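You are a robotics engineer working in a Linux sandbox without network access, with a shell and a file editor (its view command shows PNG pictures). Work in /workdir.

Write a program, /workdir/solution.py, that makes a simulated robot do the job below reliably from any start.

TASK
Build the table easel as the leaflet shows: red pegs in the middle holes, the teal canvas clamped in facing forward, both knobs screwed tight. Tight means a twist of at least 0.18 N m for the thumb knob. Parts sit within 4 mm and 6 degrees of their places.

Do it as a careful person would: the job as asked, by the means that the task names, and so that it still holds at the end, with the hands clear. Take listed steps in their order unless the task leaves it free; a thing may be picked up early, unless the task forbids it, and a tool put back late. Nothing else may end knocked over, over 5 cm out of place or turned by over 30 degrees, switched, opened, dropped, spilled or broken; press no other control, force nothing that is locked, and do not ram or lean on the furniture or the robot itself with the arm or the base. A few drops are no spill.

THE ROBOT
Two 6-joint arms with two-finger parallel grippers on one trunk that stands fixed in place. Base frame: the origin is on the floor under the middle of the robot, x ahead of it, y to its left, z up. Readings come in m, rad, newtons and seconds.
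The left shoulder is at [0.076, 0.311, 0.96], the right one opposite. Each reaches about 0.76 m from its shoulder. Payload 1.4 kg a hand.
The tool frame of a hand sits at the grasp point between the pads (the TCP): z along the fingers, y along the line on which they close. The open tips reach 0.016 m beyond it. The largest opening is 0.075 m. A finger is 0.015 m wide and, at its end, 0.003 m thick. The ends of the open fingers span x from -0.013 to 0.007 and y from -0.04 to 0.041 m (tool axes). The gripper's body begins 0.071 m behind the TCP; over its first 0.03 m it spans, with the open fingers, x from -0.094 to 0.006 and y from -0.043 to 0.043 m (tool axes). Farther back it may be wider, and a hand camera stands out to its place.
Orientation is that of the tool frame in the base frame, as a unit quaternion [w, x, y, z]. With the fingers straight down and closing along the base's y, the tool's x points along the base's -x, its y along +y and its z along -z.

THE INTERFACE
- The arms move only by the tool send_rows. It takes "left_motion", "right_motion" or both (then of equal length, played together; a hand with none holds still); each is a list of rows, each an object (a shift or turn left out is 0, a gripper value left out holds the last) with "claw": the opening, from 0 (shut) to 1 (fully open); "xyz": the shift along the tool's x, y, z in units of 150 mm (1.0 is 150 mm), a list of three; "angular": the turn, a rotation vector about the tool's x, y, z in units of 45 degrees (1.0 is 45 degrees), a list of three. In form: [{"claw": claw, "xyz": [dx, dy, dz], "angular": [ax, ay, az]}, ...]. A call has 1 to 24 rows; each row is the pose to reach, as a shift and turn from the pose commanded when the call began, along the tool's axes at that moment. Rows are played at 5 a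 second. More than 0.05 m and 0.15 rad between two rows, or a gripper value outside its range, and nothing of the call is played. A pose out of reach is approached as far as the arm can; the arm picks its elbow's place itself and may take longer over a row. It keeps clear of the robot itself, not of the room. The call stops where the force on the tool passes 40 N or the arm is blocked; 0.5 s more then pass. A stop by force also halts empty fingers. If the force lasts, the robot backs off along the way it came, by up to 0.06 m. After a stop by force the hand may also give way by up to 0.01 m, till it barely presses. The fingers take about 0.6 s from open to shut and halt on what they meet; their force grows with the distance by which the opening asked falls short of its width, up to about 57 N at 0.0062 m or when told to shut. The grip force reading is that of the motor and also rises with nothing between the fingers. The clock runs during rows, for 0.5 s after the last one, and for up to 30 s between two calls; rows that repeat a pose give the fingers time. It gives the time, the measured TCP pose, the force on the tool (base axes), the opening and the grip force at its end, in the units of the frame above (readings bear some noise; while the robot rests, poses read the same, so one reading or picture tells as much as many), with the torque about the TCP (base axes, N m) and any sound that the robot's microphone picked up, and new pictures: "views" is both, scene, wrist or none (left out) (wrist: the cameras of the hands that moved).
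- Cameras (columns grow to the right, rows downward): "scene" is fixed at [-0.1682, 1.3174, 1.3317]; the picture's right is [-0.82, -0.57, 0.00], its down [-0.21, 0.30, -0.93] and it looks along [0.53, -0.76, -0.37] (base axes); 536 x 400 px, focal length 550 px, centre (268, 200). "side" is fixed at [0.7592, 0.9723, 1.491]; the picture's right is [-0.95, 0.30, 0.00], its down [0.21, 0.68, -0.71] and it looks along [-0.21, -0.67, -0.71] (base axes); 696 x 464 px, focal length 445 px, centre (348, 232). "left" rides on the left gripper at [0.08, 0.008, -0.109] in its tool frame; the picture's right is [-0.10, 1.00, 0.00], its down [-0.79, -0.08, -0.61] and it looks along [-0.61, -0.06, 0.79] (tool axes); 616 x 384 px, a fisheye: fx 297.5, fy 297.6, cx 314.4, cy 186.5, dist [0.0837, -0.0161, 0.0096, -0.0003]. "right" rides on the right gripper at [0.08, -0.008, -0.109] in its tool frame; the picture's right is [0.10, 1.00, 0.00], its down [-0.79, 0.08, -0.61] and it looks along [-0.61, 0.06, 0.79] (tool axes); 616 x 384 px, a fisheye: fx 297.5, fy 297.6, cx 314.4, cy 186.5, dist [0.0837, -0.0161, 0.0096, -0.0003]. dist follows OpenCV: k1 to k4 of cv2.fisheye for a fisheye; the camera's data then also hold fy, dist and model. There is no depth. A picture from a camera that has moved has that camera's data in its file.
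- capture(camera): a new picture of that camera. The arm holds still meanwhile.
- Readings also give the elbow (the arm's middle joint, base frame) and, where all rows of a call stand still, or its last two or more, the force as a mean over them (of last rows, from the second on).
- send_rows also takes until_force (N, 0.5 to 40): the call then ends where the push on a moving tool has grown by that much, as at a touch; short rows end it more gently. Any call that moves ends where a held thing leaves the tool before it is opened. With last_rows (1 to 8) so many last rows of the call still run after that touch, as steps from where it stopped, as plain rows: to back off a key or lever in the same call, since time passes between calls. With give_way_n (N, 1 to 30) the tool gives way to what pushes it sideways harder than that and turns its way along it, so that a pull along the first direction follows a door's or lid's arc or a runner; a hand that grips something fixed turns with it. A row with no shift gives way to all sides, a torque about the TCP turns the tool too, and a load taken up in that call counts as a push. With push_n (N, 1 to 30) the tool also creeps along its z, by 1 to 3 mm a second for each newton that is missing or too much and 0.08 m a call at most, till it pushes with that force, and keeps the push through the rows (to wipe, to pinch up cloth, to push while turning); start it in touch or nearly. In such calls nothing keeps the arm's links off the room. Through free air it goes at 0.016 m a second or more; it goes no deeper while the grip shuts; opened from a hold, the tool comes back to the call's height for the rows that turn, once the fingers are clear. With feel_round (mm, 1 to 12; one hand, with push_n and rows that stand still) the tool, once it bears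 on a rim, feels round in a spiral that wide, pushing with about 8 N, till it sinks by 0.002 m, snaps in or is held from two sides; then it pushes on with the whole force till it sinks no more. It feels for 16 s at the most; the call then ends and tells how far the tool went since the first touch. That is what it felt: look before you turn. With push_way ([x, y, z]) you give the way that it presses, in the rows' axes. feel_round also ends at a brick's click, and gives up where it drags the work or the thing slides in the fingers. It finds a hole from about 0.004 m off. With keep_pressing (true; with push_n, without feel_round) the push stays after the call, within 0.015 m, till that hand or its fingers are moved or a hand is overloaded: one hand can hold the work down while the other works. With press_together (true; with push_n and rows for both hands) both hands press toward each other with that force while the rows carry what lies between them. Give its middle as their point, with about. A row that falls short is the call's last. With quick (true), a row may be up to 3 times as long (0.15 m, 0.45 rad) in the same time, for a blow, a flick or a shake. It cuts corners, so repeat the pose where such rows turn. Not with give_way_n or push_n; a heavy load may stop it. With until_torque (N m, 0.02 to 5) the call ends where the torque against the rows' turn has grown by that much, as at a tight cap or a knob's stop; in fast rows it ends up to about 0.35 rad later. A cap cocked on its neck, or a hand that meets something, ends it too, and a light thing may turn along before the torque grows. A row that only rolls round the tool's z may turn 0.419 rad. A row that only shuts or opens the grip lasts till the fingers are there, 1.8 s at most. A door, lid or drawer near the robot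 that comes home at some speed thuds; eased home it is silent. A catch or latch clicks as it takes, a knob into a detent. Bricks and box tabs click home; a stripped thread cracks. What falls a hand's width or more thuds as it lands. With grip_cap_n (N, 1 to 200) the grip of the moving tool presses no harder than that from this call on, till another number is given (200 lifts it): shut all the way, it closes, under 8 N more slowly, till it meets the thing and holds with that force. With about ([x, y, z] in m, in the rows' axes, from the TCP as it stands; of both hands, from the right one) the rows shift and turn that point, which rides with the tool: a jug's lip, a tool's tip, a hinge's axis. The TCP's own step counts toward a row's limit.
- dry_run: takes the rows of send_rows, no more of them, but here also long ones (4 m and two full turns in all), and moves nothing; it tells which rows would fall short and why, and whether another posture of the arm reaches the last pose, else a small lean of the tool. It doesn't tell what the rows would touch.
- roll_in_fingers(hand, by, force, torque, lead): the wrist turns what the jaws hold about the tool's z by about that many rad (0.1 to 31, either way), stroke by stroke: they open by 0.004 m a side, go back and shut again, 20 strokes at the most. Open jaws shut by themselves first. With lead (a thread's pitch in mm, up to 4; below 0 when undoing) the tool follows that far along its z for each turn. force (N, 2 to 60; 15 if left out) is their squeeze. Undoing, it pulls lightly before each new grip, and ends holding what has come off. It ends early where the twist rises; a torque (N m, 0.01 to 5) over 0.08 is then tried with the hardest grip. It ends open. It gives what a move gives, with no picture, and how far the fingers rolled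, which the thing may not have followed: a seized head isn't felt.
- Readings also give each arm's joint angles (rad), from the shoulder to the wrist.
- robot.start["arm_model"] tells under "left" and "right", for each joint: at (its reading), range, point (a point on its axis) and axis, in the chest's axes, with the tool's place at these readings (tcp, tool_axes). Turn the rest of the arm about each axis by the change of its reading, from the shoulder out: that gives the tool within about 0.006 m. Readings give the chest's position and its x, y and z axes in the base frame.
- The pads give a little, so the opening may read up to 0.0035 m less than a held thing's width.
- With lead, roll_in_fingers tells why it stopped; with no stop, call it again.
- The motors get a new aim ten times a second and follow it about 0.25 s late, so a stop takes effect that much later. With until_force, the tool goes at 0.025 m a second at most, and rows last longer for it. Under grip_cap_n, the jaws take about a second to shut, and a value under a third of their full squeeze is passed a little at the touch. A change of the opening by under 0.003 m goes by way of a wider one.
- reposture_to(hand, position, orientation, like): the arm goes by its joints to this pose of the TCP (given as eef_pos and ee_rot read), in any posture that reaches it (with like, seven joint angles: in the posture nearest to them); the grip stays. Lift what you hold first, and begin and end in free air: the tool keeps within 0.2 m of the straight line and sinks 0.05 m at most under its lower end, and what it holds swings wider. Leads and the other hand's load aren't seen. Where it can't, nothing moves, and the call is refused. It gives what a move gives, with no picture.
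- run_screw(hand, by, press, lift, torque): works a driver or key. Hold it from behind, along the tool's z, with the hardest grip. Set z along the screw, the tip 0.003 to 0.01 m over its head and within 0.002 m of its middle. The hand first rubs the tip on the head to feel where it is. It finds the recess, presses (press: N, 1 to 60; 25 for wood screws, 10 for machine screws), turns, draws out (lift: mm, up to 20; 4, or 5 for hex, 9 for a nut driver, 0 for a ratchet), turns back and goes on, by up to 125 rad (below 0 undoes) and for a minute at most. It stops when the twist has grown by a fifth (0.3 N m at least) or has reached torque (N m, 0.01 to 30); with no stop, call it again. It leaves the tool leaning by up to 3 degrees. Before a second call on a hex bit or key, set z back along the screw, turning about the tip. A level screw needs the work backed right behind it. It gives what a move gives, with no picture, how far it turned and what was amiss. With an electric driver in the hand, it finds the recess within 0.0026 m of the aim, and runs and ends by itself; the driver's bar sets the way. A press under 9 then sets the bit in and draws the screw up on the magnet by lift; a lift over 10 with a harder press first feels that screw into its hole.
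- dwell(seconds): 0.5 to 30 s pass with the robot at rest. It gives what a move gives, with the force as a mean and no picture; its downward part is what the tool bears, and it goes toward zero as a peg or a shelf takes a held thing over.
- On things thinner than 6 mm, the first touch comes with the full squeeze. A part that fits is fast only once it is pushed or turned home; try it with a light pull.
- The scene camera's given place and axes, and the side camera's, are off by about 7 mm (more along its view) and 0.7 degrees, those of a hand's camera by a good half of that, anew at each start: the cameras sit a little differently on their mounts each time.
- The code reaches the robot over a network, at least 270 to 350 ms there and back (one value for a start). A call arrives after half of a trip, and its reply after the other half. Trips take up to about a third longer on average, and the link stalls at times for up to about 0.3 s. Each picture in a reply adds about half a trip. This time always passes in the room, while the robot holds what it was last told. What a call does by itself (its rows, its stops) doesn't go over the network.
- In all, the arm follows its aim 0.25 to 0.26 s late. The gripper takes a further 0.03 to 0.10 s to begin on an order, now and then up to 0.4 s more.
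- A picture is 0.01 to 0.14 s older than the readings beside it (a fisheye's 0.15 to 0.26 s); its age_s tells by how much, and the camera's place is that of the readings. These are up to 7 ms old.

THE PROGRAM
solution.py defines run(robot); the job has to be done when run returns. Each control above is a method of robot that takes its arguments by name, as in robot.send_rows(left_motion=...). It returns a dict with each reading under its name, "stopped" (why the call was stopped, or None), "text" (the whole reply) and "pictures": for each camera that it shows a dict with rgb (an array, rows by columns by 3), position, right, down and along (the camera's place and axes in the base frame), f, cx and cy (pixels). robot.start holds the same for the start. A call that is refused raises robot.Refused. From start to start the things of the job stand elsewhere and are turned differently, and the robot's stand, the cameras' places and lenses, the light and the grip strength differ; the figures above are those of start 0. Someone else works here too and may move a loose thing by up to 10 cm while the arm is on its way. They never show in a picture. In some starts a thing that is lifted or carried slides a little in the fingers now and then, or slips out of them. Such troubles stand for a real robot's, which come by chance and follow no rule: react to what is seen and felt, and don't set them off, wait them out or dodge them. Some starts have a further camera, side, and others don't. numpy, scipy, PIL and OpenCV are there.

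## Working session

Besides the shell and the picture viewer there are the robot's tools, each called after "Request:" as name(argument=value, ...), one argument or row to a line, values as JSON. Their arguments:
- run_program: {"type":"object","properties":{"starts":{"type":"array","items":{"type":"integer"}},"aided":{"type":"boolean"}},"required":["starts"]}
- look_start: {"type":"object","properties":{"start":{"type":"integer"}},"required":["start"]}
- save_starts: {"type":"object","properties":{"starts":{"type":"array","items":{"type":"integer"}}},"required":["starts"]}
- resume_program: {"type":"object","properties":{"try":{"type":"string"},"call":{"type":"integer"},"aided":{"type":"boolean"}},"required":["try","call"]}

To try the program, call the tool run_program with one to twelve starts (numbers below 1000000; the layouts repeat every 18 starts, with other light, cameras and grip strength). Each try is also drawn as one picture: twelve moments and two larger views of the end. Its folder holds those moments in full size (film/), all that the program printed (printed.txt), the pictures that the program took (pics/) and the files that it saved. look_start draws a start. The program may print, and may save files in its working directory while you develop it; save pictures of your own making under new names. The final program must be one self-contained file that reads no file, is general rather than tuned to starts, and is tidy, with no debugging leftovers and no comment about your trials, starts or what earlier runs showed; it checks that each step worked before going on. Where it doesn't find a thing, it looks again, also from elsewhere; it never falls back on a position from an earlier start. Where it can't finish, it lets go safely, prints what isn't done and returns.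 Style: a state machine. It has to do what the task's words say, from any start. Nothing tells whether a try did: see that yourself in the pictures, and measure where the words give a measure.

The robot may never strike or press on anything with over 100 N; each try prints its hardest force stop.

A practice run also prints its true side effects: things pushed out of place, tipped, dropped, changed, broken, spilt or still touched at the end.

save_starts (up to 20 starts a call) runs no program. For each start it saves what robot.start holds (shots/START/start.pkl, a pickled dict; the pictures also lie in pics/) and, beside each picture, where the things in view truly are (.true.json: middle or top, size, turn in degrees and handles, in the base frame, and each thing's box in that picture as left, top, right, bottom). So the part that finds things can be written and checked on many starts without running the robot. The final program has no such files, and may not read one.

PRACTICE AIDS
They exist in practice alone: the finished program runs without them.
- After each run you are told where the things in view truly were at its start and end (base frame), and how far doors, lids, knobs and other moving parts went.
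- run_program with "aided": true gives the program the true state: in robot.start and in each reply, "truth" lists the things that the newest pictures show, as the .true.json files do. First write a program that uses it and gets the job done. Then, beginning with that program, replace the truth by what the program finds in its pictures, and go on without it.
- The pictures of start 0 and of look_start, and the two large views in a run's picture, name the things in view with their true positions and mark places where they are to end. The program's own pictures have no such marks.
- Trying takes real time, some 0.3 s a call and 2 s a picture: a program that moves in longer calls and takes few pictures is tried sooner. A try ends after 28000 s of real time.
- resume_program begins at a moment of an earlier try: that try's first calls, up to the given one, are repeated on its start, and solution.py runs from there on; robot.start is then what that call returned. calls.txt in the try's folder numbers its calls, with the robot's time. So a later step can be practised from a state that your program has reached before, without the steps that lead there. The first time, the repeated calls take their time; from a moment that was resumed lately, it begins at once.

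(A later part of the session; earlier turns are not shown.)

```bash
cd /workdir && cat src/ga_finding.py src/h_plans.py
```

```text
# ---------------------------------------------------------------- finding things

WHOLE_TABLE = (0.16, 0.94, -0.56, 0.88)
INVENTORY = {"foot": 1, "leaflet": 1, "ledge": 1, "upright": 2, "clamp": 1, "canvas block": 1,
             "canvas": 1, "rail": 1, "peg block": 1, "peg": 2, "knob": 2, "cup": 2}
IN_GROOVE = shift(0, 0, 0.006)

# The ways in which a thing may rest, each with the height at which its outline is plainest.
RESTS = {kind: [(LYING[kind], height)] for kind, height in {
    "foot": 0.026, "leaflet": 0.0, "ledge": 0.0135, "upright": 0.0135, "canvas block": 0.0,
    "clamp": 0.0165, "rail": 0.0115, "peg block": 0.025, "peg": 0.007, "knob": 0.014, "cup": 0.02}.items()}
RESTS["peg"].append((shift(0, 0, 0.026), 0.036))
SEARCH_COLOURS = {**PAINT, **dict.fromkeys(("canvas block", "peg block", "clamp"), ("brown", "maroon"))}


def silhouette(view, camera, placed):
    """The pixels that these placed shapes cover."""
    mask = np.zeros(view.image.shape[:2], np.uint8)
    for shape, T in placed:
        for solid in shape.solids:
            points = apply(inv(camera) @ T, solid.wires)
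            points = points[points[:, 2] > 0.005]
            if len(points) > 2:
                cv2.fillConvexPoly(mask, cv2.convexHull(np.round(view.project(points)).astype(np.int32)), 1)
    return cv2.dilate(mask, np.ones((5, 5), np.uint8))


def colour_map(belief, views, cells, colours, see_through=()):
    """How well the pictures show these colours at each cell, where no known thing is in the way."""
    total, weights = np.zeros((2,) + cells.shape[:2], np.float32)
    size, coarse = cells.shape[1::-1], cv2.resize(cells, None, fx=0.25, fy=0.25, interpolation=cv2.INTER_AREA)
    for view in views:
        camera = belief.camera(view)
        seen = apply(inv(camera), coarse)
        pixels = cv2.resize(view.project(seen).astype(np.float32), size)
        known = [(b.shape, b.pose) for b in belief.bodies if b.kind not in see_through]
        free = 1 - silhouette(view, camera, known + view.hands(belief)).astype(np.float32)
        weight = cv2.resize((view.inside(view.project(seen), 6) / (seen ** 2).sum(2) ** 2).astype(np.float32), size)
        weight *= sample(free, pixels)
        total += weight * sample(view.likeness(colours), pixels)
        weights += weight
    return (total + 0.3) / (weights + 1)


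def stencil(kind, rest, height, pixel):
    """A thing's outline from above as a filter: plus inside it, minus round it and in its holes.
    At height 0, only the front edge of its base is meant."""
    shape = SHAPES[kind]
    middle = apply(rest, shape.middle - (height == 0) * (shape.half[1] - 0.01) * EY) * vec(1, 1, 0)
    count = int(norm((rest[:2, :3] @ shape.half)) / pixel) + 7
    steps = np.arange(-count, count + 1) * pixel
    x, y = np.meshgrid(steps, steps, indexing="ij")
    points = apply(inv(rest), np.dstack([x, y, np.full(x.shape, height)]) + middle)
    inside = shape.depth(points) < 0
    for outline, normal in shape.rims:
        if (rest[:3, :3] @ normal)[2] > 0.9:
            inside &= Solid(np.vstack([outline + 0.05 * normal, outline - 0.05 * normal])).depth(points) > 0
    front = points[..., 1] < shape.corners[:, 1].min() + (0.02 if height == 0 else 1)
    if height == 0:
        inside = front & (np.abs(points - shape.middle) < shape.half)[..., :2].all(-1)
    away = ndimage.distance_transform_edt(~ndimage.binary_fill_holes(inside)) * pixel
    around = ~inside & front & (away < 0.013) & ((away == 0) | (away > 0.0045))
    return np.float32(inside / inside.sum() - around / around.sum()), middle


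def candidates(belief, views, kind, region):
    """The poses, likeliest first, at which the pictures' colours suggest such a thing."""
    shape, found = SHAPES[kind], []
    pixel = 0.004 if shape.radius > 0.06 else 0.002
    x, y = (np.arange(4 * int((high - low) / pixel / 4)) * pixel + low for low, high in (region[:2], region[2:]))
    x, y = np.meshgrid(x, y, indexing="ij")
    for rest, height in RESTS[kind]:
        cells = np.dstack([x, y, np.full(x.shape, TABLE_Z + height)])
        shown = colour_map(belief, views, cells, SEARCH_COLOURS[kind], ("peg block",) * (kind == "peg"))
        kernel, middle = stencil(kind, rest, height, pixel)
        count = 1 if kind in ROUND and abs(rest[2, 2]) > 0.9 else 2 * int(max(1.6 * shape.radius / pixel, 12))
        scores, yaws = np.full(x.shape, -1.0), np.zeros(x.shape)
        for yaw in np.arange(count) * 2 * np.pi / count:
            spin = cv2.getRotationMatrix2D((len(kernel) // 2,) * 2, np.degrees(yaw), 1)
            score = cv2.filter2D(shown, -1, cv2.warpAffine(kernel, spin, kernel.shape))
            yaws[score > scores], scores = yaw, np.maximum(scores, score)
        if belief.table:
            scores[belief.table.depth(cells) > -0.005] = -1
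        peaks = (scores > 0.2) & (scores == ndimage.maximum_filter(scores, 2 * int(0.012 / pixel) + 1))
        found += [(scores[i, j], flat(x[i, j], y[i, j], TABLE_Z, yaws[i, j]), shift(*-middle) @ rest)
                  for i, j in np.argwhere(peaks)]
    return sorted(found, key=lambda item: -item[0])


def rest_doubt(kind, T):
    tilt = 0.05 if kind == "leaflet" or kind == "peg" and T[2, 2] > 0.9 else 0.001
    size = SHAPES[kind].radius
    return vec(0.002 + 0.02 * size, 0.002 + 0.02 * size, 0.0002 + tilt / 30, tilt, tilt, 0.0018 / size + 0.02)


def best_views(belief, views, kind, T, count):
    """The views that show most of such a thing at T."""
    def lines(view):
        camera = belief.camera(view)
        outline = Outline(view, camera, SHAPES[kind], T, T[:3, 3], belief.scenery(view), [])
        return outline.weight.sum()
    return sorted(views, key=lines, reverse=True)[:count]


def support(belief, views, kind, T):
    """How many lines of such a thing's outline at T the views bear out, and how many it has."""
    body = belief.add(kind, T, rest_doubt(kind, T))
    fits = [belief.fit(view, body) for view in views]
    belief.bodies.remove(body)
    return sum(fit.evidence for fit in fits), sum(fit.lines for fit in fits)


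def find(belief, views, kind, region=WHOLE_TABLE):
    """Find one more thing of this kind in the views and add it to the belief; None if none shows."""
    best, options = (0.0, None), candidates(belief, views, kind, region)[:4]
    for score, spot, rest in options:
        if score > 0.7 * options[0][0]:
            telling = best_views(belief, views, kind, spot @ rest, 3)
            flips = kind in ("foot", "ledge", "upright", "clamp") or kind == "peg" and rest[2, 2] < 0.9
            for T in (spot @ rest, spot @ turn(EZ, np.pi) @ rest)[:1 + flips]:
                evidence, lines = support(belief, telling, kind, T)
                quality = evidence / (lines + 3)
                print("   cand", kind, "%.2f %.2f %d" % (score, quality, lines), T[:3, 3] * 1e3, np.degrees(yaw_of(T)).round())
                best = max(best, (quality * score ** 0.5 * (quality > 0.45), T), key=lambda item: item[0])
    if best[0] > 0:
        return settle_on(belief, views, kind, best[1])


def settle_on(belief, views, kind, T):
    """Add a thing at about T, and learn from all the views that show it."""
    order = best_views(belief, views, kind, T, len(views))
    body = belief.add(kind, T, rest_doubt(kind, T))
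    for view in order:
        fit = belief.fit(view, body)
        if fit.good:
            belief.learn(fit)
    return body


def find_first_foot(belief, views):
    """Find the foot before the arms' errors are known: in the one picture that shows it best."""
    scores = [(candidates(belief, [view], "foot", (0.2, 0.9, -0.3, 0.7)) + [(0,)])[0][0] for view in views]
    for k in np.argsort(scores)[::-1][:3]:
        foot = find(belief, [views[k]], "foot")
        if foot:
            belief.loosen(foot, (0.02, 0.02, 0, 0, 0, 0.06))
            for view in [views[k]] + [views[j] for j in np.argsort(scores)[::-1] if j != k]:
                fit = belief.fit(view, foot)
                print("%.2f/%d" % (fit.quality, fit.lines), end=" ")
                if fit.good:
                    belief.learn(fit)
            return foot


def find_canvas(belief, views):
    """The canvas stands in its block's groove; its teal face tells which way round."""
    best = 0.15, None
    x, z = np.meshgrid(np.linspace(-0.06, 0.06, 24), np.linspace(0.03, 0.09, 12))
    for block in belief.all("canvas block"):
        for T in (block.pose @ IN_GROOVE, block.pose @ turn(EZ, np.pi) @ IN_GROOVE):
            face = apply(T, np.dstack([x, np.full(x.shape, -0.008), z]))
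            facing = [view for view in views if apply(inv(T), belief.camera(view)[:3, 3])[1] < -0.03]
            teal = colour_map(belief, facing, face, ("teal",), ("canvas block",)).mean() * bool(facing)
            print("   teal", teal)
            best = max(best, (teal, T), key=lambda item: item[0])
    return None if best[1] is None else settle_on(belief, views, "canvas", best[1])


def take_stock(belief, views):
    """Find in the views what is still missing of the inventory; tells which kinds remain missing."""
    if not belief.all("foot") and not find_first_foot(belief, views):
        return list(INVENTORY)
    belief.table = table_outline(belief, views)
    for kind, count in INVENTORY.items():
        for _ in range(count - len(belief.all(kind))):
            find_canvas(belief, views) if kind == "canvas" else find(belief, views, kind)
    return [kind for kind, count in INVENTORY.items() if len(belief.all(kind)) < count]
from g_survey import *

# ---------------------------------------------------------------- where to take hold of the parts

TIP_REACH, TIP_HALF_WIDTH = 0.0154, 0.0065
LIFT = 0.04
HOVER = 0.018


class Grasp:
    """The tool's pose in a part's frame, the part's width there, and how unwelcome it is."""

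    def __init__(self, T, width, cost):
        self.T, self.width, self.cost = T, width, cost


def grasps(point, closing, up, tilts, below, width, cost=0.0):
    """Grasps of a point from above, tilted about the closing line, with the fingertips reaching
    so far below the point."""
    found = []
    for tilt in rad(tilts):
        z = -up * np.cos(tilt) + np.cross(closing, up) * np.sin(tilt)
        ahead = min((below - TIP_HALF_WIDTH * abs(np.sin(tilt))) / np.cos(tilt), TIP_REACH)
        found += [Grasp(frame(point + z * (ahead - TIP_REACH), z, s * closing), width,
                        cost + 0.02 * tilt ** 2) for s in BOTH]
    return found


def edge_grasps(tilt, height):
    """Grasps of the canvas by the strips that stand out beside the uprights."""
    found = []
    for side, s in itertools.product(BOTH, BOTH):
        z = vec(-side * np.cos(tilt), 0, -np.sin(tilt))
        tip = vec(side * (0.0635 + TIP_HALF_WIDTH * np.sin(tilt)), 0, height)
        found.append(Grasp(frame(tip - TIP_REACH * z, z, s * EY), 0.016, 0.03 * tilt))
    return found


def corner_grasps(x, tilt):
    """Grasps of a runner of the foot by the corner that stands out behind the back bar."""
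    z = vec(0, -np.sin(tilt), -np.cos(tilt))
    return [Grasp(frame(vec(x, 0.0926, 0.027) - (TIP_REACH + 0.0035) * z, z, s * EX), 0.028, 0.3)
            for s in BOTH]


TILTS = (-52, -45, -35, -20, 0, 20, 35, 45, 52)
SOME_TILTS = (-45, -22, 0, 22, 45)
GRASPS = {
    "upright": [g for z in (0.07, 0.085, 0.105, 0.13)
                for g in grasps(vec(0, 0, z), EX, EY, (-45, -30, -15, 0, 15, 30), 0.005, 0.020,
                                2 * abs(z - 0.085))],
    "peg": (grasps(vec(0, 0, 0.009), EX, EY, (-52, -45, -35, -20, 0, 20, 35, 45, 52), 0.0065, 0.014)
            + grasps(vec(0, 0, 0.009), EX, EZ, (0, 15, 30, 45), 0.006, 0.014)),
    "ledge": [g for x in (-0.11, -0.095, -0.08, -0.04, 0, 0.04, 0.08, 0.095, 0.11)
              for g in grasps(vec(x, 0, 0.007), EY, EZ, TILTS, 0.0055, 0.058, abs(x))],
    "canvas": [g for tilt in (0, 15, 30, 45, 60, 75, 90) for z in (0.06, 0.086)[tilt > 45:]
               for g in edge_grasps(rad(tilt), z)],
    "clamp": [g for x in (-0.055, -0.035, -0.015, 0, 0.015, 0.035, 0.055)
              for g in grasps(vec(x, 0, 0.010), EY, EZ, TILTS, 0.008, 0.048, 2 * abs(x))],
    "rail": [g for x in (0, 0.025, 0.05)
             for g in grasps(vec(x, 0, 0.006), EY, EZ, TILTS, 0.005, 0.022, 3 * x)],
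    "knob": grasps(vec(0, 0, 0.012), EY, EZ, (0, 15, 25, 35, 45, 52), 0.007, 0.0275),
    "cup": grasps(vec(0, 0, 0.022), EY, EZ, (0, 20, 35, 45, 52), 0.006, 0.038),
    "foot": ([g for x in (-0.05, 0, 0.05)
              for g in grasps(vec(x, 0.0776, 0.02), EY, EZ, SOME_TILTS, 0.015, 0.030, abs(x) + 0.03)]
             + [g for x in (-0.099, 0.099) for y in (-0.088, 0.035)
                for g in grasps(vec(x, y, 0.02), EX, EZ, SOME_TILTS, 0.012, 0.028, 0.1)]
             + [g for x in (-0.099, 0.099) for tilt in (25, 38, 50) for g in corner_grasps(x, rad(tilt))]
             + [Grasp(BAR @ g.T, g.width, g.cost)
                for g in grasps(vec(0, 0, -0.015), EY, EZ, SOME_TILTS[1:-1], 0.02, 0.038)]),
}


def opening_for(width, room_each_side):
    return min(width + 2 * room_each_side, FULL_OPENING)


def ease(spare):
    """What it is worth that the joints keep this far from their limits; below 0: not feasible."""
    return np.where(spare > 0.04, 0.3 + 0.7 * np.tanh(spare / 0.2), -1.0)


class Hold:
    """A way for an arm to hold a part: a grasp, the part's spin in it, and what it is worth."""

    def __init__(self, arm, grasp, spin, worth, skew=0.0):
        self.arm, self.grasp, self.spin, self.worth, self.skew = arm, grasp, spin, worth, skew
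        self.T, self.gap = spin @ grasp.T, FAR

    def opening(self, room_each_side):
        return opening_for(self.grasp.width + 0.025 * abs(self.skew), room_each_side)


def reachable_holds(arm, kind, choices, path):
    """The holds, best first, with which the arm can follow this path of the part."""
    if not choices:
        return []
    tools = SPINS[kind] @ np.array([g.T for g in choices])[:, None]
    Q, spare = arm.solve(np.array(path)[:, None, None] @ tools)
    worth = ease(spare.min(0)) - 0.03 * (Q[0, ..., 4:] ** 2).sum(-1)
    holds = [Hold(arm, choices[i], SPINS[kind][j], worth[i, j] - choices[i].cost)
             for i, j in np.argwhere(worth > 0)]
    return sorted(holds, key=lambda hold: -hold.worth)


def skewed_holds(arm, kind, choices, T, skew):
    """Holds with the jaws askew on a lying part, which turns into line as they shut."""
    holds, up = [], T[2, :3]
    for grasp in choices:
        spin = SPINS[kind][np.argmin((T @ SPINS[kind] @ grasp.T)[:, 2, 2]
                                     + np.abs((T @ SPINS[kind] @ grasp.T)[:, 2, 1]))]
        for spin in SPINS[kind] if len(SPINS[kind]) == 2 else [spin]:
            pivot = apply(spin @ grasp.T, 0.01 * EZ)
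            spin = shift(*pivot) @ turn(up, skew) @ shift(*-pivot) @ spin
            worth = ease(arm.solve(np.array(pick_path(T)) @ spin @ grasp.T)[1].min())
            if worth > 0:
                holds.append(Hold(arm, grasp, spin, worth - grasp.cost - 0.8 * abs(skew), skew))
    return holds


def off(T, distance):
    """The pose of a part that is drawn back from T along its own z axis."""
    return T @ shift(0, 0, distance)


def pick_path(T):
    return [moved(T, z * EZ) for z in (0, 0.012, LIFT)]


def fit_path(place, seat):
    return [off(seat, d) for d in np.linspace(0, place.entry + HOVER, 3 + int(place.entry / 0.04))]


def fitting_tools(place, earlier):
    """The grasps that can be had from the table, each with the tool's poses in the foot's frame
    at which it leaves the hand clear of the easel all the way in."""
    standing = shift(0, 0, TABLE_Z)
    easel = [(SHAPES["foot"], standing)] + [(SHAPES[p.kind], standing @ p.local) for p in earlier]
    found = []
    for grasp in GRASPS[place.kind]:
        tools, opening = SPINS[place.kind] @ grasp.T, opening_for(grasp.width, 0.007)
        lying = standing @ LYING[place.kind] @ shift(0, 0, 0.006 * (place.kind == "canvas"))
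        if hand_gaps(lying @ tools, opening, [], True).max() < 0.003:
            continue
        for T in fit_path(place, standing @ place.local):
            tools = tools[hand_gaps(T @ tools, opening, easel) > 0.002] if len(tools) else tools
        found += [(grasp, place.local @ tool, off(place.local, place.entry + HOVER) @ tool)
                  for tool in tools[::1 + len(tools) // 7]]
    return found


def fitting_worth(arm, tools, feet):
    """For each pose of the foot, the worth of the best of these tools for the arm."""
    spare = np.minimum(*(arm.solve(feet[:, None] @ np.array([tool[k] for tool in tools]))[1] for k in (1, 2)))
    return (ease(spare) - [tool[0].cost for tool in tools]).max(1)


class Planner:
    """Chooses arms, grasps and spots on the table."""

    def __init__(self, belief):
        self.belief = belief

    def clear_holds(self, holds, body, path, at_easel, per_grasp=2):
        """Those of the holds that keep the hand clear of all else along the part's path; each
        is charged for coming close."""
        rest = [(b.shape, b.pose) for b in self.belief.bodies
                if b is not body and b.parent is not body and not isinstance(b.parent, Arm)]
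        found, groups = [], {}
        for hold in holds:
            groups.setdefault((hold.arm, hold.opening(0.007)), []).append(hold)
        for (arm, opening), group in groups.items():
            tips = lowest(jaws(round(opening * 1000)), path[0] @ np.array([hold.T for hold in group]))
            group = [hold for hold, z in zip(group, tips) if z > -0.0015]
            own = [(b.shape, path[0] @ inv(body.pose) @ b.pose) for b in self.belief.bodies
                   if b is body or b.parent is body]
            for T in path:
                if not group:
                    break
                Q = arm.solve(T @ np.array([hold.T for hold in group]))[0]
                gaps = Room(arm, opening, rest + own * (T is path[0])).gaps(Q, True)
                for hold, gap in zip(group, gaps):
                    hold.gap = min(gap, hold.gap)
                group = [hold for hold in group if hold.gap > (0.0008 if at_easel else 0.003)]
            for hold in group:
                hold.worth -= 60 * max(0.0065 - hold.gap, 0)
            found += group
        return sorted(found, key=lambda hold: -hold.worth)

    def picks(self, body, T, choices=None, arms=None):
        """The ways to pick the body up, or to set it down, at the pose T."""
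        path = pick_path(T)
        holds = [hold for arm in arms or self.belief.arms.values()
                 for hold in reachable_holds(arm, body.kind, choices or GRASPS[body.kind], path)]
        return self.clear_holds(holds, body, path, False)

    def skewed_picks(self, body, skews):
        holds = [hold for arm in self.belief.arms.values() for skew in skews for s in BOTH
                 for hold in skewed_holds(arm, body.kind, GRASPS[body.kind], body.pose, s * rad(skew))]
        return self.clear_holds(holds, body, pick_path(body.pose), False)

    def fittings(self, body, place, seat, choices=None, arms=None):
        """The ways to hold the body while it goes into its place."""
        path = fit_path(place, seat)
        choices = choices or GRASPS[body.kind]
        holds = [hold for arm in arms or self.belief.arms.values()
                 for hold in reachable_holds(arm, body.kind, choices, path)]
        return self.clear_holds(holds, body, path, True)

    @staticmethod
    def pairs(picks, ends):
        """Picks that suit one of the holds at the other end, best first, with what both are worth."""
        best = {}
        for hold in ends[::-1]:
            best[hold.arm, hold.grasp] = hold
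        found = [(min(pick.worth, best[pick.arm, pick.grasp].worth)
                  + 0.2 * (pick.worth + best[pick.arm, pick.grasp].worth), pick, best[pick.arm, pick.grasp])
                 for pick in picks if (pick.arm, pick.grasp) in best]
        return sorted(found, key=lambda item: -item[0])

    def free_spots(self, body, count=1500):
        """Poses at which the body would lie on the table with room all round, and that room."""
        random, table = self.belief.random, self.belief.table
        poses = np.tile(np.eye(4), (count, 1, 1))
        poses[:, :3, :3] = axis_turns(2, random.uniform(-np.pi, np.pi, count))
        poses[:, :3, 3] = random.uniform((0.22, -0.45, TABLE_Z), (0.72, 0.7, TABLE_Z), (count, 3))
        poses = poses @ LYING[body.kind]
        corners = body.shape.corners @ poses[:, :3, :3].transpose(0, 2, 1) + poses[:, None, :3, 3]
        poses = poses[table.depth(corners).max(1) < -0.02]
        room = np.min([shape_gap(body.shape, poses, b.shape, b.pose, 0.05)
                       for b in self.belief.bodies if b is not body], axis=0)
        return poses[room > 0.015], room[room > 0.015]

    def reach_at(self, kind, spots, holds):
        """For each spot, the worth of the best of these holds there, by the arms' reach alone."""
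        worth = np.full(len(spots), -1.0)
        best = {(hold.arm, hold.grasp): hold.worth for hold in holds[::-1]}
        for (arm, grasp), value in best.items():
            tools = SPINS[kind] @ grasp.T
            upright = (spots[0] @ tools)[:, 2]
            tools = tools[(np.abs(upright[:, 1]) < 0.1) & (upright[:, 2] < 0.1)]
            if len(tools):
                spare = arm.solve(spots[:, None] @ tools)[1].max(1)
                worth = np.maximum(worth, np.minimum(ease(spare) - grasp.cost, value))
        return worth

    def stopover(self, body, picks, fittings):
        """A pick and a spot on the table from which the body can be taken up for fitting."""
        spots, room = self.free_spots(body)
        worth = np.minimum(self.reach_at(body.kind, spots, picks), self.reach_at(body.kind, spots, fittings))
        far = np.linalg.norm(spots[:, :3, 3] - body.pose[:3, 3], axis=1)
        found = []
        for k in np.argsort(-(worth + 4 * room - 0.1 * far))[:12]:
            there = self.picks(body, spots[k], list({hold.grasp: 0 for hold in picks + fittings}))
            before, after = self.pairs(picks, there), self.pairs(there, fittings)
            if before and after:
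                found.append((min(before[0][0], after[0][0]) + 4 * room[k], before[0], spots[k]))
            if len(found) == 3:
                break
        return max(found, key=lambda item: item[0], default=None)

    def presses(self, body, point, way):
        """Poses, best first, in which an arm's shut fingertips can press on this point of the
        body and go that way, as (worth, arm, pose)."""
        rest = [(b.shape, b.pose) for b in self.belief.bodies if b is not body]
        tilt, yaw, roll = (a.ravel() for a in np.meshgrid(
            rad(np.arange(30, 76, 3)), rad(np.arange(-36, 37, 6)), rad(np.arange(-105, 106, 15))))
        found = []
        for arm in self.belief.arms.values():
            out = point - arm_base(arm.hand)
            poses = np.tile(np.eye(4), (len(tilt), 1, 1))
            poses[:, :3, :3] = (axis_turns(2, np.arctan2(out[1], out[0]) + yaw) @ axis_turns(1, -tilt)
                                @ axis_turns(2, roll) @ TOOL_DOWN)
            tips = poses[:, :3, :3] @ jaws(0).corners[jaws(0).corners[:, 2] > 0].T
            low = np.exp(-(tips[:, 2] - tips[:, 2].min(1, keepdims=True)) / 0.001)
            poses[:, :3, 3] = point - np.einsum("nij,nj->ni", tips, low / low.sum(1, keepdims=True))
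            spare = arm.solve(poses)[1]
            poses, spare = poses[spare > 0], spare[spare > 0]
            for offset in (0 * EZ, 0.035 * EZ, way / 2, way):
                if len(poses):
                    Q, room = arm.solve(poses + shift(*offset) - np.eye(4))
                    gaps = Room(arm, 0.0, rest).gaps(Q, True)
                    spare = np.minimum(np.minimum(spare, room), 30 * (gaps - 0.002))
                    poses, spare = poses[spare > 0], spare[spare > 0]
            found += [(worth, arm, T) for worth, T in zip(spare, poses)]
        return sorted(found, key=lambda item: -item[0])
```

```bash
cd /workdir && cat src/i_stand.py src/j_hands.py
```

```text
from h_plans import *

# ---------------------------------------------------------------- where the easel should stand

CELL = 0.0025
STAND_STEP, STAND_TURN = 0.015, rad(10)
FIXED = ("peg block", "canvas block", "canvas", "leaflet")


def clearance_map(bodies):
    """Over a grid on the table, the distance to the nearest of these bodies."""
    free = np.ones((480, 800), np.uint8)
    for body in bodies:
        for solid in body.shape.solids:
            cells = (apply(body.pose, solid.corners)[:, 1::-1] + vec(0.9, 0)) / CELL
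            cv2.fillConvexPoly(free, cv2.convexHull(np.round(cells).astype(np.int32)), 0)
    return cv2.distanceTransform(free, cv2.DIST_L2, 5) * CELL


def clearance_at(grid, x, y):
    return grid[np.clip(np.round(x / CELL).astype(int), 0, len(grid) - 1),
                np.clip(np.round((y + 0.9) / CELL).astype(int), 0, grid.shape[1] - 1)]


RADII, YAWS = np.arange(0.24, 0.80, 0.02), np.arange(37) * STAND_TURN


def stands_before(arm):
    """Poses of the foot straight ahead of the arm, at each of the radii and yaws."""
    x, y, _ = arm_base(arm.hand)
    return np.array([flat(x + r, y, TABLE_Z, yaw) for r in RADII for yaw in YAWS])


def stand_index(arm, x, y, yaw):
    """Where among those radii and yaws a stand lies, as the arm sees it."""
    dx, dy = x - arm_base(arm.hand)[0], y - arm_base(arm.hand)[1]
    return [(np.hypot(dx, dy) - RADII[0]) / 0.02, (yaw - np.arctan2(dy, dx)) % (2 * np.pi) / STAND_TURN]


class Reach:
    """How well the arms reach a place of the easel with these tools, wherever the easel stands."""

    def __init__(self, tools):
        self.tables = {arm: np.maximum(fitting_worth(arm, its, stands_before(arm)), -0.2).reshape(len(RADII), -1)
                       for arm, its in tools.items() if its}

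    def at(self, x, y, yaw):
        return np.max([ndimage.map_coordinates(table, stand_index(arm, x, y, yaw), order=1, cval=-0.2)
                       for arm, table in self.tables.items()] + [np.full(np.shape(x), -0.2)], axis=0)


def can_hold(arm, easel, feet, tools, margin):
    """For each pose of the foot and each of these tools on it, whether the arm gets there with
    its links clear of the easel, which is given as (shape, pose on the foot)."""
    Q, spare = arm.solve(feet[:, None] @ tools)
    good = spare > 0.07 + 3 * margin
    T = feet[np.nonzero(good)[0]]
    balls = (link_balls(arm.links(Q[good])[1]) - T[:, None, :3, 3]) @ T[:, :3, :3]
    needed = LINK_RADIUS + TRAVEL_GAP + margin
    good[good] = np.all([shape.gap(apply(inv(local), balls), 2 * needed).min(1) > needed
                         for shape, local in easel], axis=0)
    return good


def easel_parts(belief, foot):
    return [(b.shape, inv(foot.pose) @ b.pose) for b in belief.bodies if b is foot or b.parent is foot]


class Stands:
    """A lattice of poses of the easel on the table, with the cheapest way to slide it to each."""

    def __init__(self, belief, foot):
        (x, y), yaw = foot.pose[:2, 3], yaw_of(foot.pose)
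        axes = [at + STAND_STEP * np.arange(min(round((low - at) / STAND_STEP), 0),
                                            max(round((high - at) / STAND_STEP), 0) + 1)
                for at, low, high in ((x, 0.30, 0.62), (y, -0.1, 0.55))]
        self.x, self.y, self.yaw = np.meshgrid(*axes, yaw + np.arange(36) * STAND_TURN, indexing="ij")
        self.start = np.argmin(np.hypot(self.x - x, self.y - y) + np.abs(self.yaw - yaw))
        self.easel = easel_parts(belief, foot)
        points = np.vstack([apply(local, shape.probes) for shape, local in self.easel])[:, :2]
        self.points = points[np.unique(np.round(points / 0.012), axis=0, return_index=True)[1]]
        self.others = [b for b in belief.bodies if b is not foot and b.parent is None]
        fixed, loose = (self.clearance([b for b in self.others if (b.kind in FIXED) == which],
                                       self.x, self.y, self.yaw) for which in (True, False))
        ends = self.placed(oblong(0.226, 0.205, 0)[:, :2], self.x, self.y, self.yaw)
        self.overhang = belief.table.depth(np.stack([*ends, np.full(ends[0].shape, TABLE_Z)], -1)).max(-1)
        self.room = np.minimum(fixed, loose)
        toll = (1 + 6 * np.clip(1 - self.room / 0.025, 0, 1) ** 2 + 40 * (loose < 0.005)
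                + 60 * np.maximum(self.overhang, 0))
        allowed = ((fixed > min(0.008, fixed.flat[self.start] - 0.003))
                   & (self.overhang < max(0.04, self.overhang.flat[self.start] + 0.005)))
        holds = self.holds(belief.arms.values())
        self.cost, self.before = dijkstra(self.graph(toll + 3 / (1 + holds.sum(-1)), allowed, holds),
                                          indices=self.start, return_predecessors=True)

    @staticmethod
    def placed(points, x, y, yaw):
        cos, sin = np.cos(yaw)[..., None], np.sin(yaw)[..., None]
        return (x[..., None] + cos * points[:, 0] - sin * points[:, 1],
                y[..., None] + sin * points[:, 0] + cos * points[:, 1])

    def clearance(self, bodies, x, y, yaw):
        grid = clearance_map(bodies)
        return np.array([clearance_at(grid, *self.placed(self.points, *row)).min(-1)
                         for row in zip(x, y, yaw)])

    def holds(self, arms):
        """For each stand, which of the holds on the foot an arm can have there."""
        standing = shift(0, 0, TABLE_Z)
        easel = [(shape, standing @ local) for shape, local in self.easel]
        tools = np.array([g.T for g in GRASPS["foot"] if hand_gaps(
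            np.array(pick_path(standing)) @ g.T, opening_for(g.width, 0.007), easel, True).min() > 0.003])
        free = clearance_at(clearance_map([b for b in self.others if b.kind in FIXED]),
                            *self.placed(tools[:, :2, 3], self.x, self.y, self.yaw)) > 0.04
        holds = []
        for arm in arms:
            table = can_hold(arm, self.easel, stands_before(arm), tools, 0.008)
            r, yaw = np.round(stand_index(arm, self.x, self.y, self.yaw)).astype(int)
            holds.append(table[np.clip(r, 0, len(RADII) - 1) * len(YAWS) + yaw] & free)
        return np.concatenate(holds, -1)

    def graph(self, toll, allowed, holds):
        index = np.arange(toll.size).reshape(toll.shape)
        holds = np.packbits(holds, -1).reshape(toll.size, -1)
        holds[self.start] = 255
        edges = []
        for step in itertools.product((-1, 0, 1), repeat=3):
            a, b = index.ravel(), np.roll(index, step, (0, 1, 2)).ravel()
            length = np.hypot(np.hypot(self.x.flat[a] - self.x.flat[b], self.y.flat[a] - self.y.flat[b]),
                              0.12 * STAND_TURN * step[2])
            use = allowed.flat[a] & allowed.flat[b] & (length < 0.05) & (a != b) & (holds[a] & holds[b]).any(1)
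            edges.append((a[use], b[use], (length * (toll.flat[a] + toll.flat[b]) / 2)[use]))
        a, b, cost = map(np.concatenate, zip(*edges))
        return sparse.csr_matrix((cost, (a, b)), (toll.size,) * 2)

    def best(self, reaches, shunned):
        """The way to the stand that suits the longest run of the places to come; the first of
        them it has to suit. Stands near the shunned poses are left out."""
        x, y, yaw = self.x.ravel(), self.y.ravel(), self.yaw.ravel()
        worth = np.array([reach.at(x, y, yaw) for reach in reaches])
        run = np.cumprod(np.clip(worth / 0.55, 0, 1), axis=0)
        merit = (3 * run[0] + 0.6 * (run * worth).sum(0) - 0.5 * self.cost - 1.2 * np.abs(y - 0.15)
                 - 50 * np.maximum(self.overhang.ravel() + 0.005, 0)
                 - 40 * np.maximum(0.02 - self.room.ravel(), 0))
        merit[(worth[0] < 0.3) | (self.overhang.ravel() > 0.02)] = -np.inf
        for T in shunned:
            merit[(np.hypot(x - T[0, 3], y - T[1, 3]) < 0.03) & (np.abs(wrap(yaw - yaw_of(T))) < 0.2)] = -np.inf
        nodes = [int(np.argmax(merit))]
        if not np.isfinite(merit[nodes[0]]):
            raise Trouble("there is no stand for the easel that the arms can work at")
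        while nodes[0] != self.start:
            nodes.insert(0, self.before[nodes[0]])
        way = np.column_stack([x[nodes], y[nodes], np.unwrap(yaw[nodes])])
        way[1:-1] = (way[:-2] + 2 * way[1:-1] + way[2:]) / 4
        return way

    def in_the_way(self, way):
        """The loose parts that the easel would run into."""
        return [body for body in self.others if body.kind not in FIXED
                and self.clearance([body], *way[1:, None].transpose(2, 0, 1)).min() < 0.004]


def sliding_hold(planner, foot, path):
    """The hold on the foot that takes it farthest along the path, and how many poses that is."""
    rest = [(b.shape, b.pose) for b in planner.belief.bodies if b is not foot and b.parent is not foot]
    easel, path, found = easel_parts(planner.belief, foot), np.array(path), []
    for hold in planner.picks(foot, foot.pose):
        gaps = Room(hold.arm, hold.opening(0.007), rest).gaps(hold.arm.solve(path @ hold.T)[0], True)
        good = can_hold(hold.arm, easel, path, hold.T[None], 0.0)[:, 0] & (gaps > 0.008)
        count = int(np.cumprod(good[1:]).sum()) + 1
        if count > 1:
            found.append((count * (1 + (count == len(path))) + 4 * hold.worth, hold, count))
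    if not found:
        raise Trouble("no arm can slide the easel from where it stands")
    return max(found, key=lambda item: item[0])[1:]
from i_stand import *

# ---------------------------------------------------------------- handling parts

ON_TABLE = vec(0.002, 0.002, 2e-4, 1e-3, 1e-3, 0.02)
IN_HAND = vec(0.0015, 0.0005, 0.0015, 0.012, 0.03, 0.012)
BUMPED = vec(0.001, 0.001, 0, 0, 0, 0.008)


def laid_flat(body, T):
    """The pose nearest to T in which the body lies on the table."""
    lying = LYING[body.kind]
    options = [T @ spin @ inv(lying) for spin in SPINS[body.kind]]
    best = max(options, key=lambda option: option[2, 2])
    level = turn(EZ, np.arctan2(best[1, 0] - best[0, 1], best[0, 0] + best[1, 1])) @ lying
    offset = apply(T, body.shape.middle) - apply(level, body.shape.middle)
    return moved(level, vec(offset[0], offset[1], TABLE_Z))


class Hands(Driver):
    """Looks at parts, picks them up, sets them down and fits them."""

    def look(self, arm, needed=None):
        """Take a picture and learn from it where the things near the camera are."""
        view, belief = self.picture(arm), self.belief
        eye = belief.camera(view)[:3, 3]
        near = [b for b in belief.bodies if b is needed or norm(b.middle - eye) < 0.25 + 2 * b.shape.radius]
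        fits = belief.observe(view, sorted(near, key=lambda b: (b.kind != "foot", -b.shape.radius)))
        self.seen(arm, view, fits)
        if needed and fits[needed].quality < 0.3:
            raise Trouble(f"the {needed.kind} is not where it was")
        return fits

    def seen(self, arm, view, fits):
        pass

    def park(self, arm):
        if joint_way(arm.q, parked(arm)) > 0.03:
            self.travel(arm, parked(arm))

    def go(self, arm, T, **options):
        """Travel to a pose of the tool; the other arm makes way if it has to."""
        q = arm.solve(T)[0]
        alone = Room(arm, FULL_OPENING, [], other=self.other(arm))
        if alone.gaps(np.linspace(arm.q, q, 12), True).min() < FAR:
            self.park(self.other(arm))
        self.travel(arm, q, **options)

    def withdraw(self, arm):
        """Take the empty hand straight away from the things between and beside its fingers."""
        T, room, best = arm.tool(), self.room(arm), None
        x, z = T[:3, 0], T[:3, 2]
        for way in (EZ, EZ - z, -z, x - z, -x - z, x, -x, 0.4 * x - z, -0.4 * x - z):
            for length in (0.03, 0.05):
                goal = moved(T, unit(way) * length)
                Q, spare = arm.solve(np.array([blend(T, goal, s) for s in np.linspace(0, 1, 8)]))
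                gaps = room.gaps(Q, True)
                worth = (min(room.gaps(Q[-1])[0], 0.02) + 3 * min(gaps.min() - min(gaps[0], 0.004), 0)
                         + 0.1 * min(spare.min() - 0.03, 0) - 0.05 * length)
                if best is None or worth > best[0]:
                    best = worth, goal
        self.line(arm, best[1], 0.05)

    def widest_opening(self, hold, T):
        """How far the jaws may open for a grasp with the tool at T."""
        q = hold.arm.solve(T)[0]
        options = [hold.opening(side) for side in (0.013, 0.010, 0.007)]
        gaps = [min(self.room(hold.arm, opening=o).gaps(q, True)[0], 0.008) for o in options]
        return options[np.argmax(gaps)]

    def grip(self, body, hold):
        """Take hold of a body where it is."""
        arm, belief = hold.arm, self.belief
        belief.loosen(body, ON_TABLE * vec(1, 1, 0, 0, 0, 1))
        self.go(arm, moved(body.pose @ hold.T, LIFT * EZ), opening=self.widest_opening(hold, body.pose @ hold.T))
        self.look(arm, body)
        self.hover(arm, moved(body.pose @ hold.T, 0.018 * EZ))
        self.look(arm, body)
        for _ in range(3):
            self.glide(arm, body.pose @ hold.T, 0.004)
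            if apart(arm.tool(), body.pose @ hold.T)[0] < 0.002:
                break
        self.jaws_to(arm, 0.0)
        print("  grip miss", delta(body.pose @ hold.T, arm.tool()), "opening", arm.opening)
        if not -0.004 < arm.opening - hold.grasp.width < 0.002:
            raise Trouble(f"the jaws shut to {arm.opening * 1000:.0f} mm on the {body.kind}")
        slid = (inv(body.pose @ hold.T) @ arm.tool())[:3, 3] * vec(1, 0, 1)
        belief.put(body, arm, arm.tool() @ inv(hold.grasp.T @ shift(*slid)), np.zeros(6))
        belief.loosen(body, IN_HAND, arm.tool())

    def pick(self, body, hold):
        self.grip(body, hold)
        before = body.local
        self.line(hold.arm, moved(hold.arm.tool(), LIFT * EZ))
        self.look(hold.arm)
        print("  in hand change", delta(before, body.local))

    def as_held(self, body):
        """The grasp in which the body now truly sits."""
        return [Grasp(inv(body.local), body.parent.opening + 0.001, 0.0)]

    def let_go(self, body, parent, T, doubt):
        arm = body.parent
        self.relax(arm)
        self.jaws_to(arm, opening_for(arm.opening, 0.007))
        self.belief.put(body, parent, T, doubt)
        arm.bias = np.zeros(6)
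        self.withdraw(arm)

    def set_down(self, body, spot):
        arm = body.parent
        holds = self.planner.picks(body, spot, self.as_held(body), [arm])
        if not holds:
            raise Trouble(f"the {body.kind} cannot be set down as it is held")
        T = spot @ holds[0].T
        self.go(arm, moved(T, 0.03 * EZ), speed=0.15)
        self.look(arm)
        self.hover(arm, moved(T, 0.008 * EZ))
        self.glide(arm, moved(T, -0.002 * EZ))
        self.let_go(body, None, laid_flat(body, body.pose), ON_TABLE)
        self.look(arm)

    def watch(self, arm, points, bodies, lines):
        """Bring the arm's camera to a good look at two bodies, clear of the other arm's way."""
        other = self.other(arm)
        room = self.room(arm)
        room.obstacles += [(shape, T) for T in lines for shape in (jaws(40), PALM, CAMERA)]
        held = self.belief.held(other)
        room.obstacles += [(held.shape, T @ held.local) for T in lines]
        for q in best_vantages(self.belief, arm, other, points, bodies, room)[:4]:
            try:
                self.travel(arm, q, opening=FULL_OPENING)
                return True
            except Trouble:
                pass
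        return False

    def drag(self, body, arm, T, way, force=4.0):
        """Press the shut fingertips on the body, with the tool at T, and draw it along the table."""
        touch = inv(body.pose) @ T
        self.go(arm, moved(T, 0.035 * EZ), opening=0.0)
        self.look(arm)
        T = body.pose @ touch
        self.hover(arm, moved(T, 0.008 * EZ))
        self.glide(arm, moved(T, -0.002 * EZ))
        Q = self.straight(arm, T, moved(T, way), 3 + int(norm(way) / 0.003))
        lead = give(arm, Q, force * (0.5 * unit(way) - EZ), TIP_REACH * EZ)
        press = Q[0] + np.linspace(0.25, 1, 4)[:, None] * give(arm, Q[0], -force * EZ, TIP_REACH * EZ)
        Q = np.vstack([press, Q + lead, Q[-1] + lead[-1]])
        self.play(arm, shaken(Q, np.full(len(Q), 0.8)))
        self.look(arm)
        print("  dragged", (arm.tool()[:3, 3] - T[:3, 3]) * 1e3, way * 1e3, arm.force)
        self.relax(arm)
        self.line(arm, moved(arm.tool(), 0.035 * EZ))

    def slide(self, foot, hold, path):
        """Take hold of the easel's foot and slide it along the table through these poses."""
        arm = hold.arm
        self.park(self.other(arm))
        self.grip(foot, hold)
        for T in path[1:] + path[-1:]:
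            self.follow(arm, self.straight(arm, arm.tool(arm.aim), T @ hold.T, 4), 0.06)
            arm.bias = arm.bias + 0.7 * np.clip(arm.aim - arm.q, -0.04, 0.04)
            print("  slid", delta(T, foot.pose), arm.bias * 1e3)
            if apart(T, foot.pose)[0] > 0.013:
                break
        self.let_go(foot, None, laid_flat(foot, foot.pose), ON_TABLE * vec(2, 2, 1, 1, 1, 2))
        self.look(arm)
        print("  easel at", delta(path[-1], foot.pose))
```

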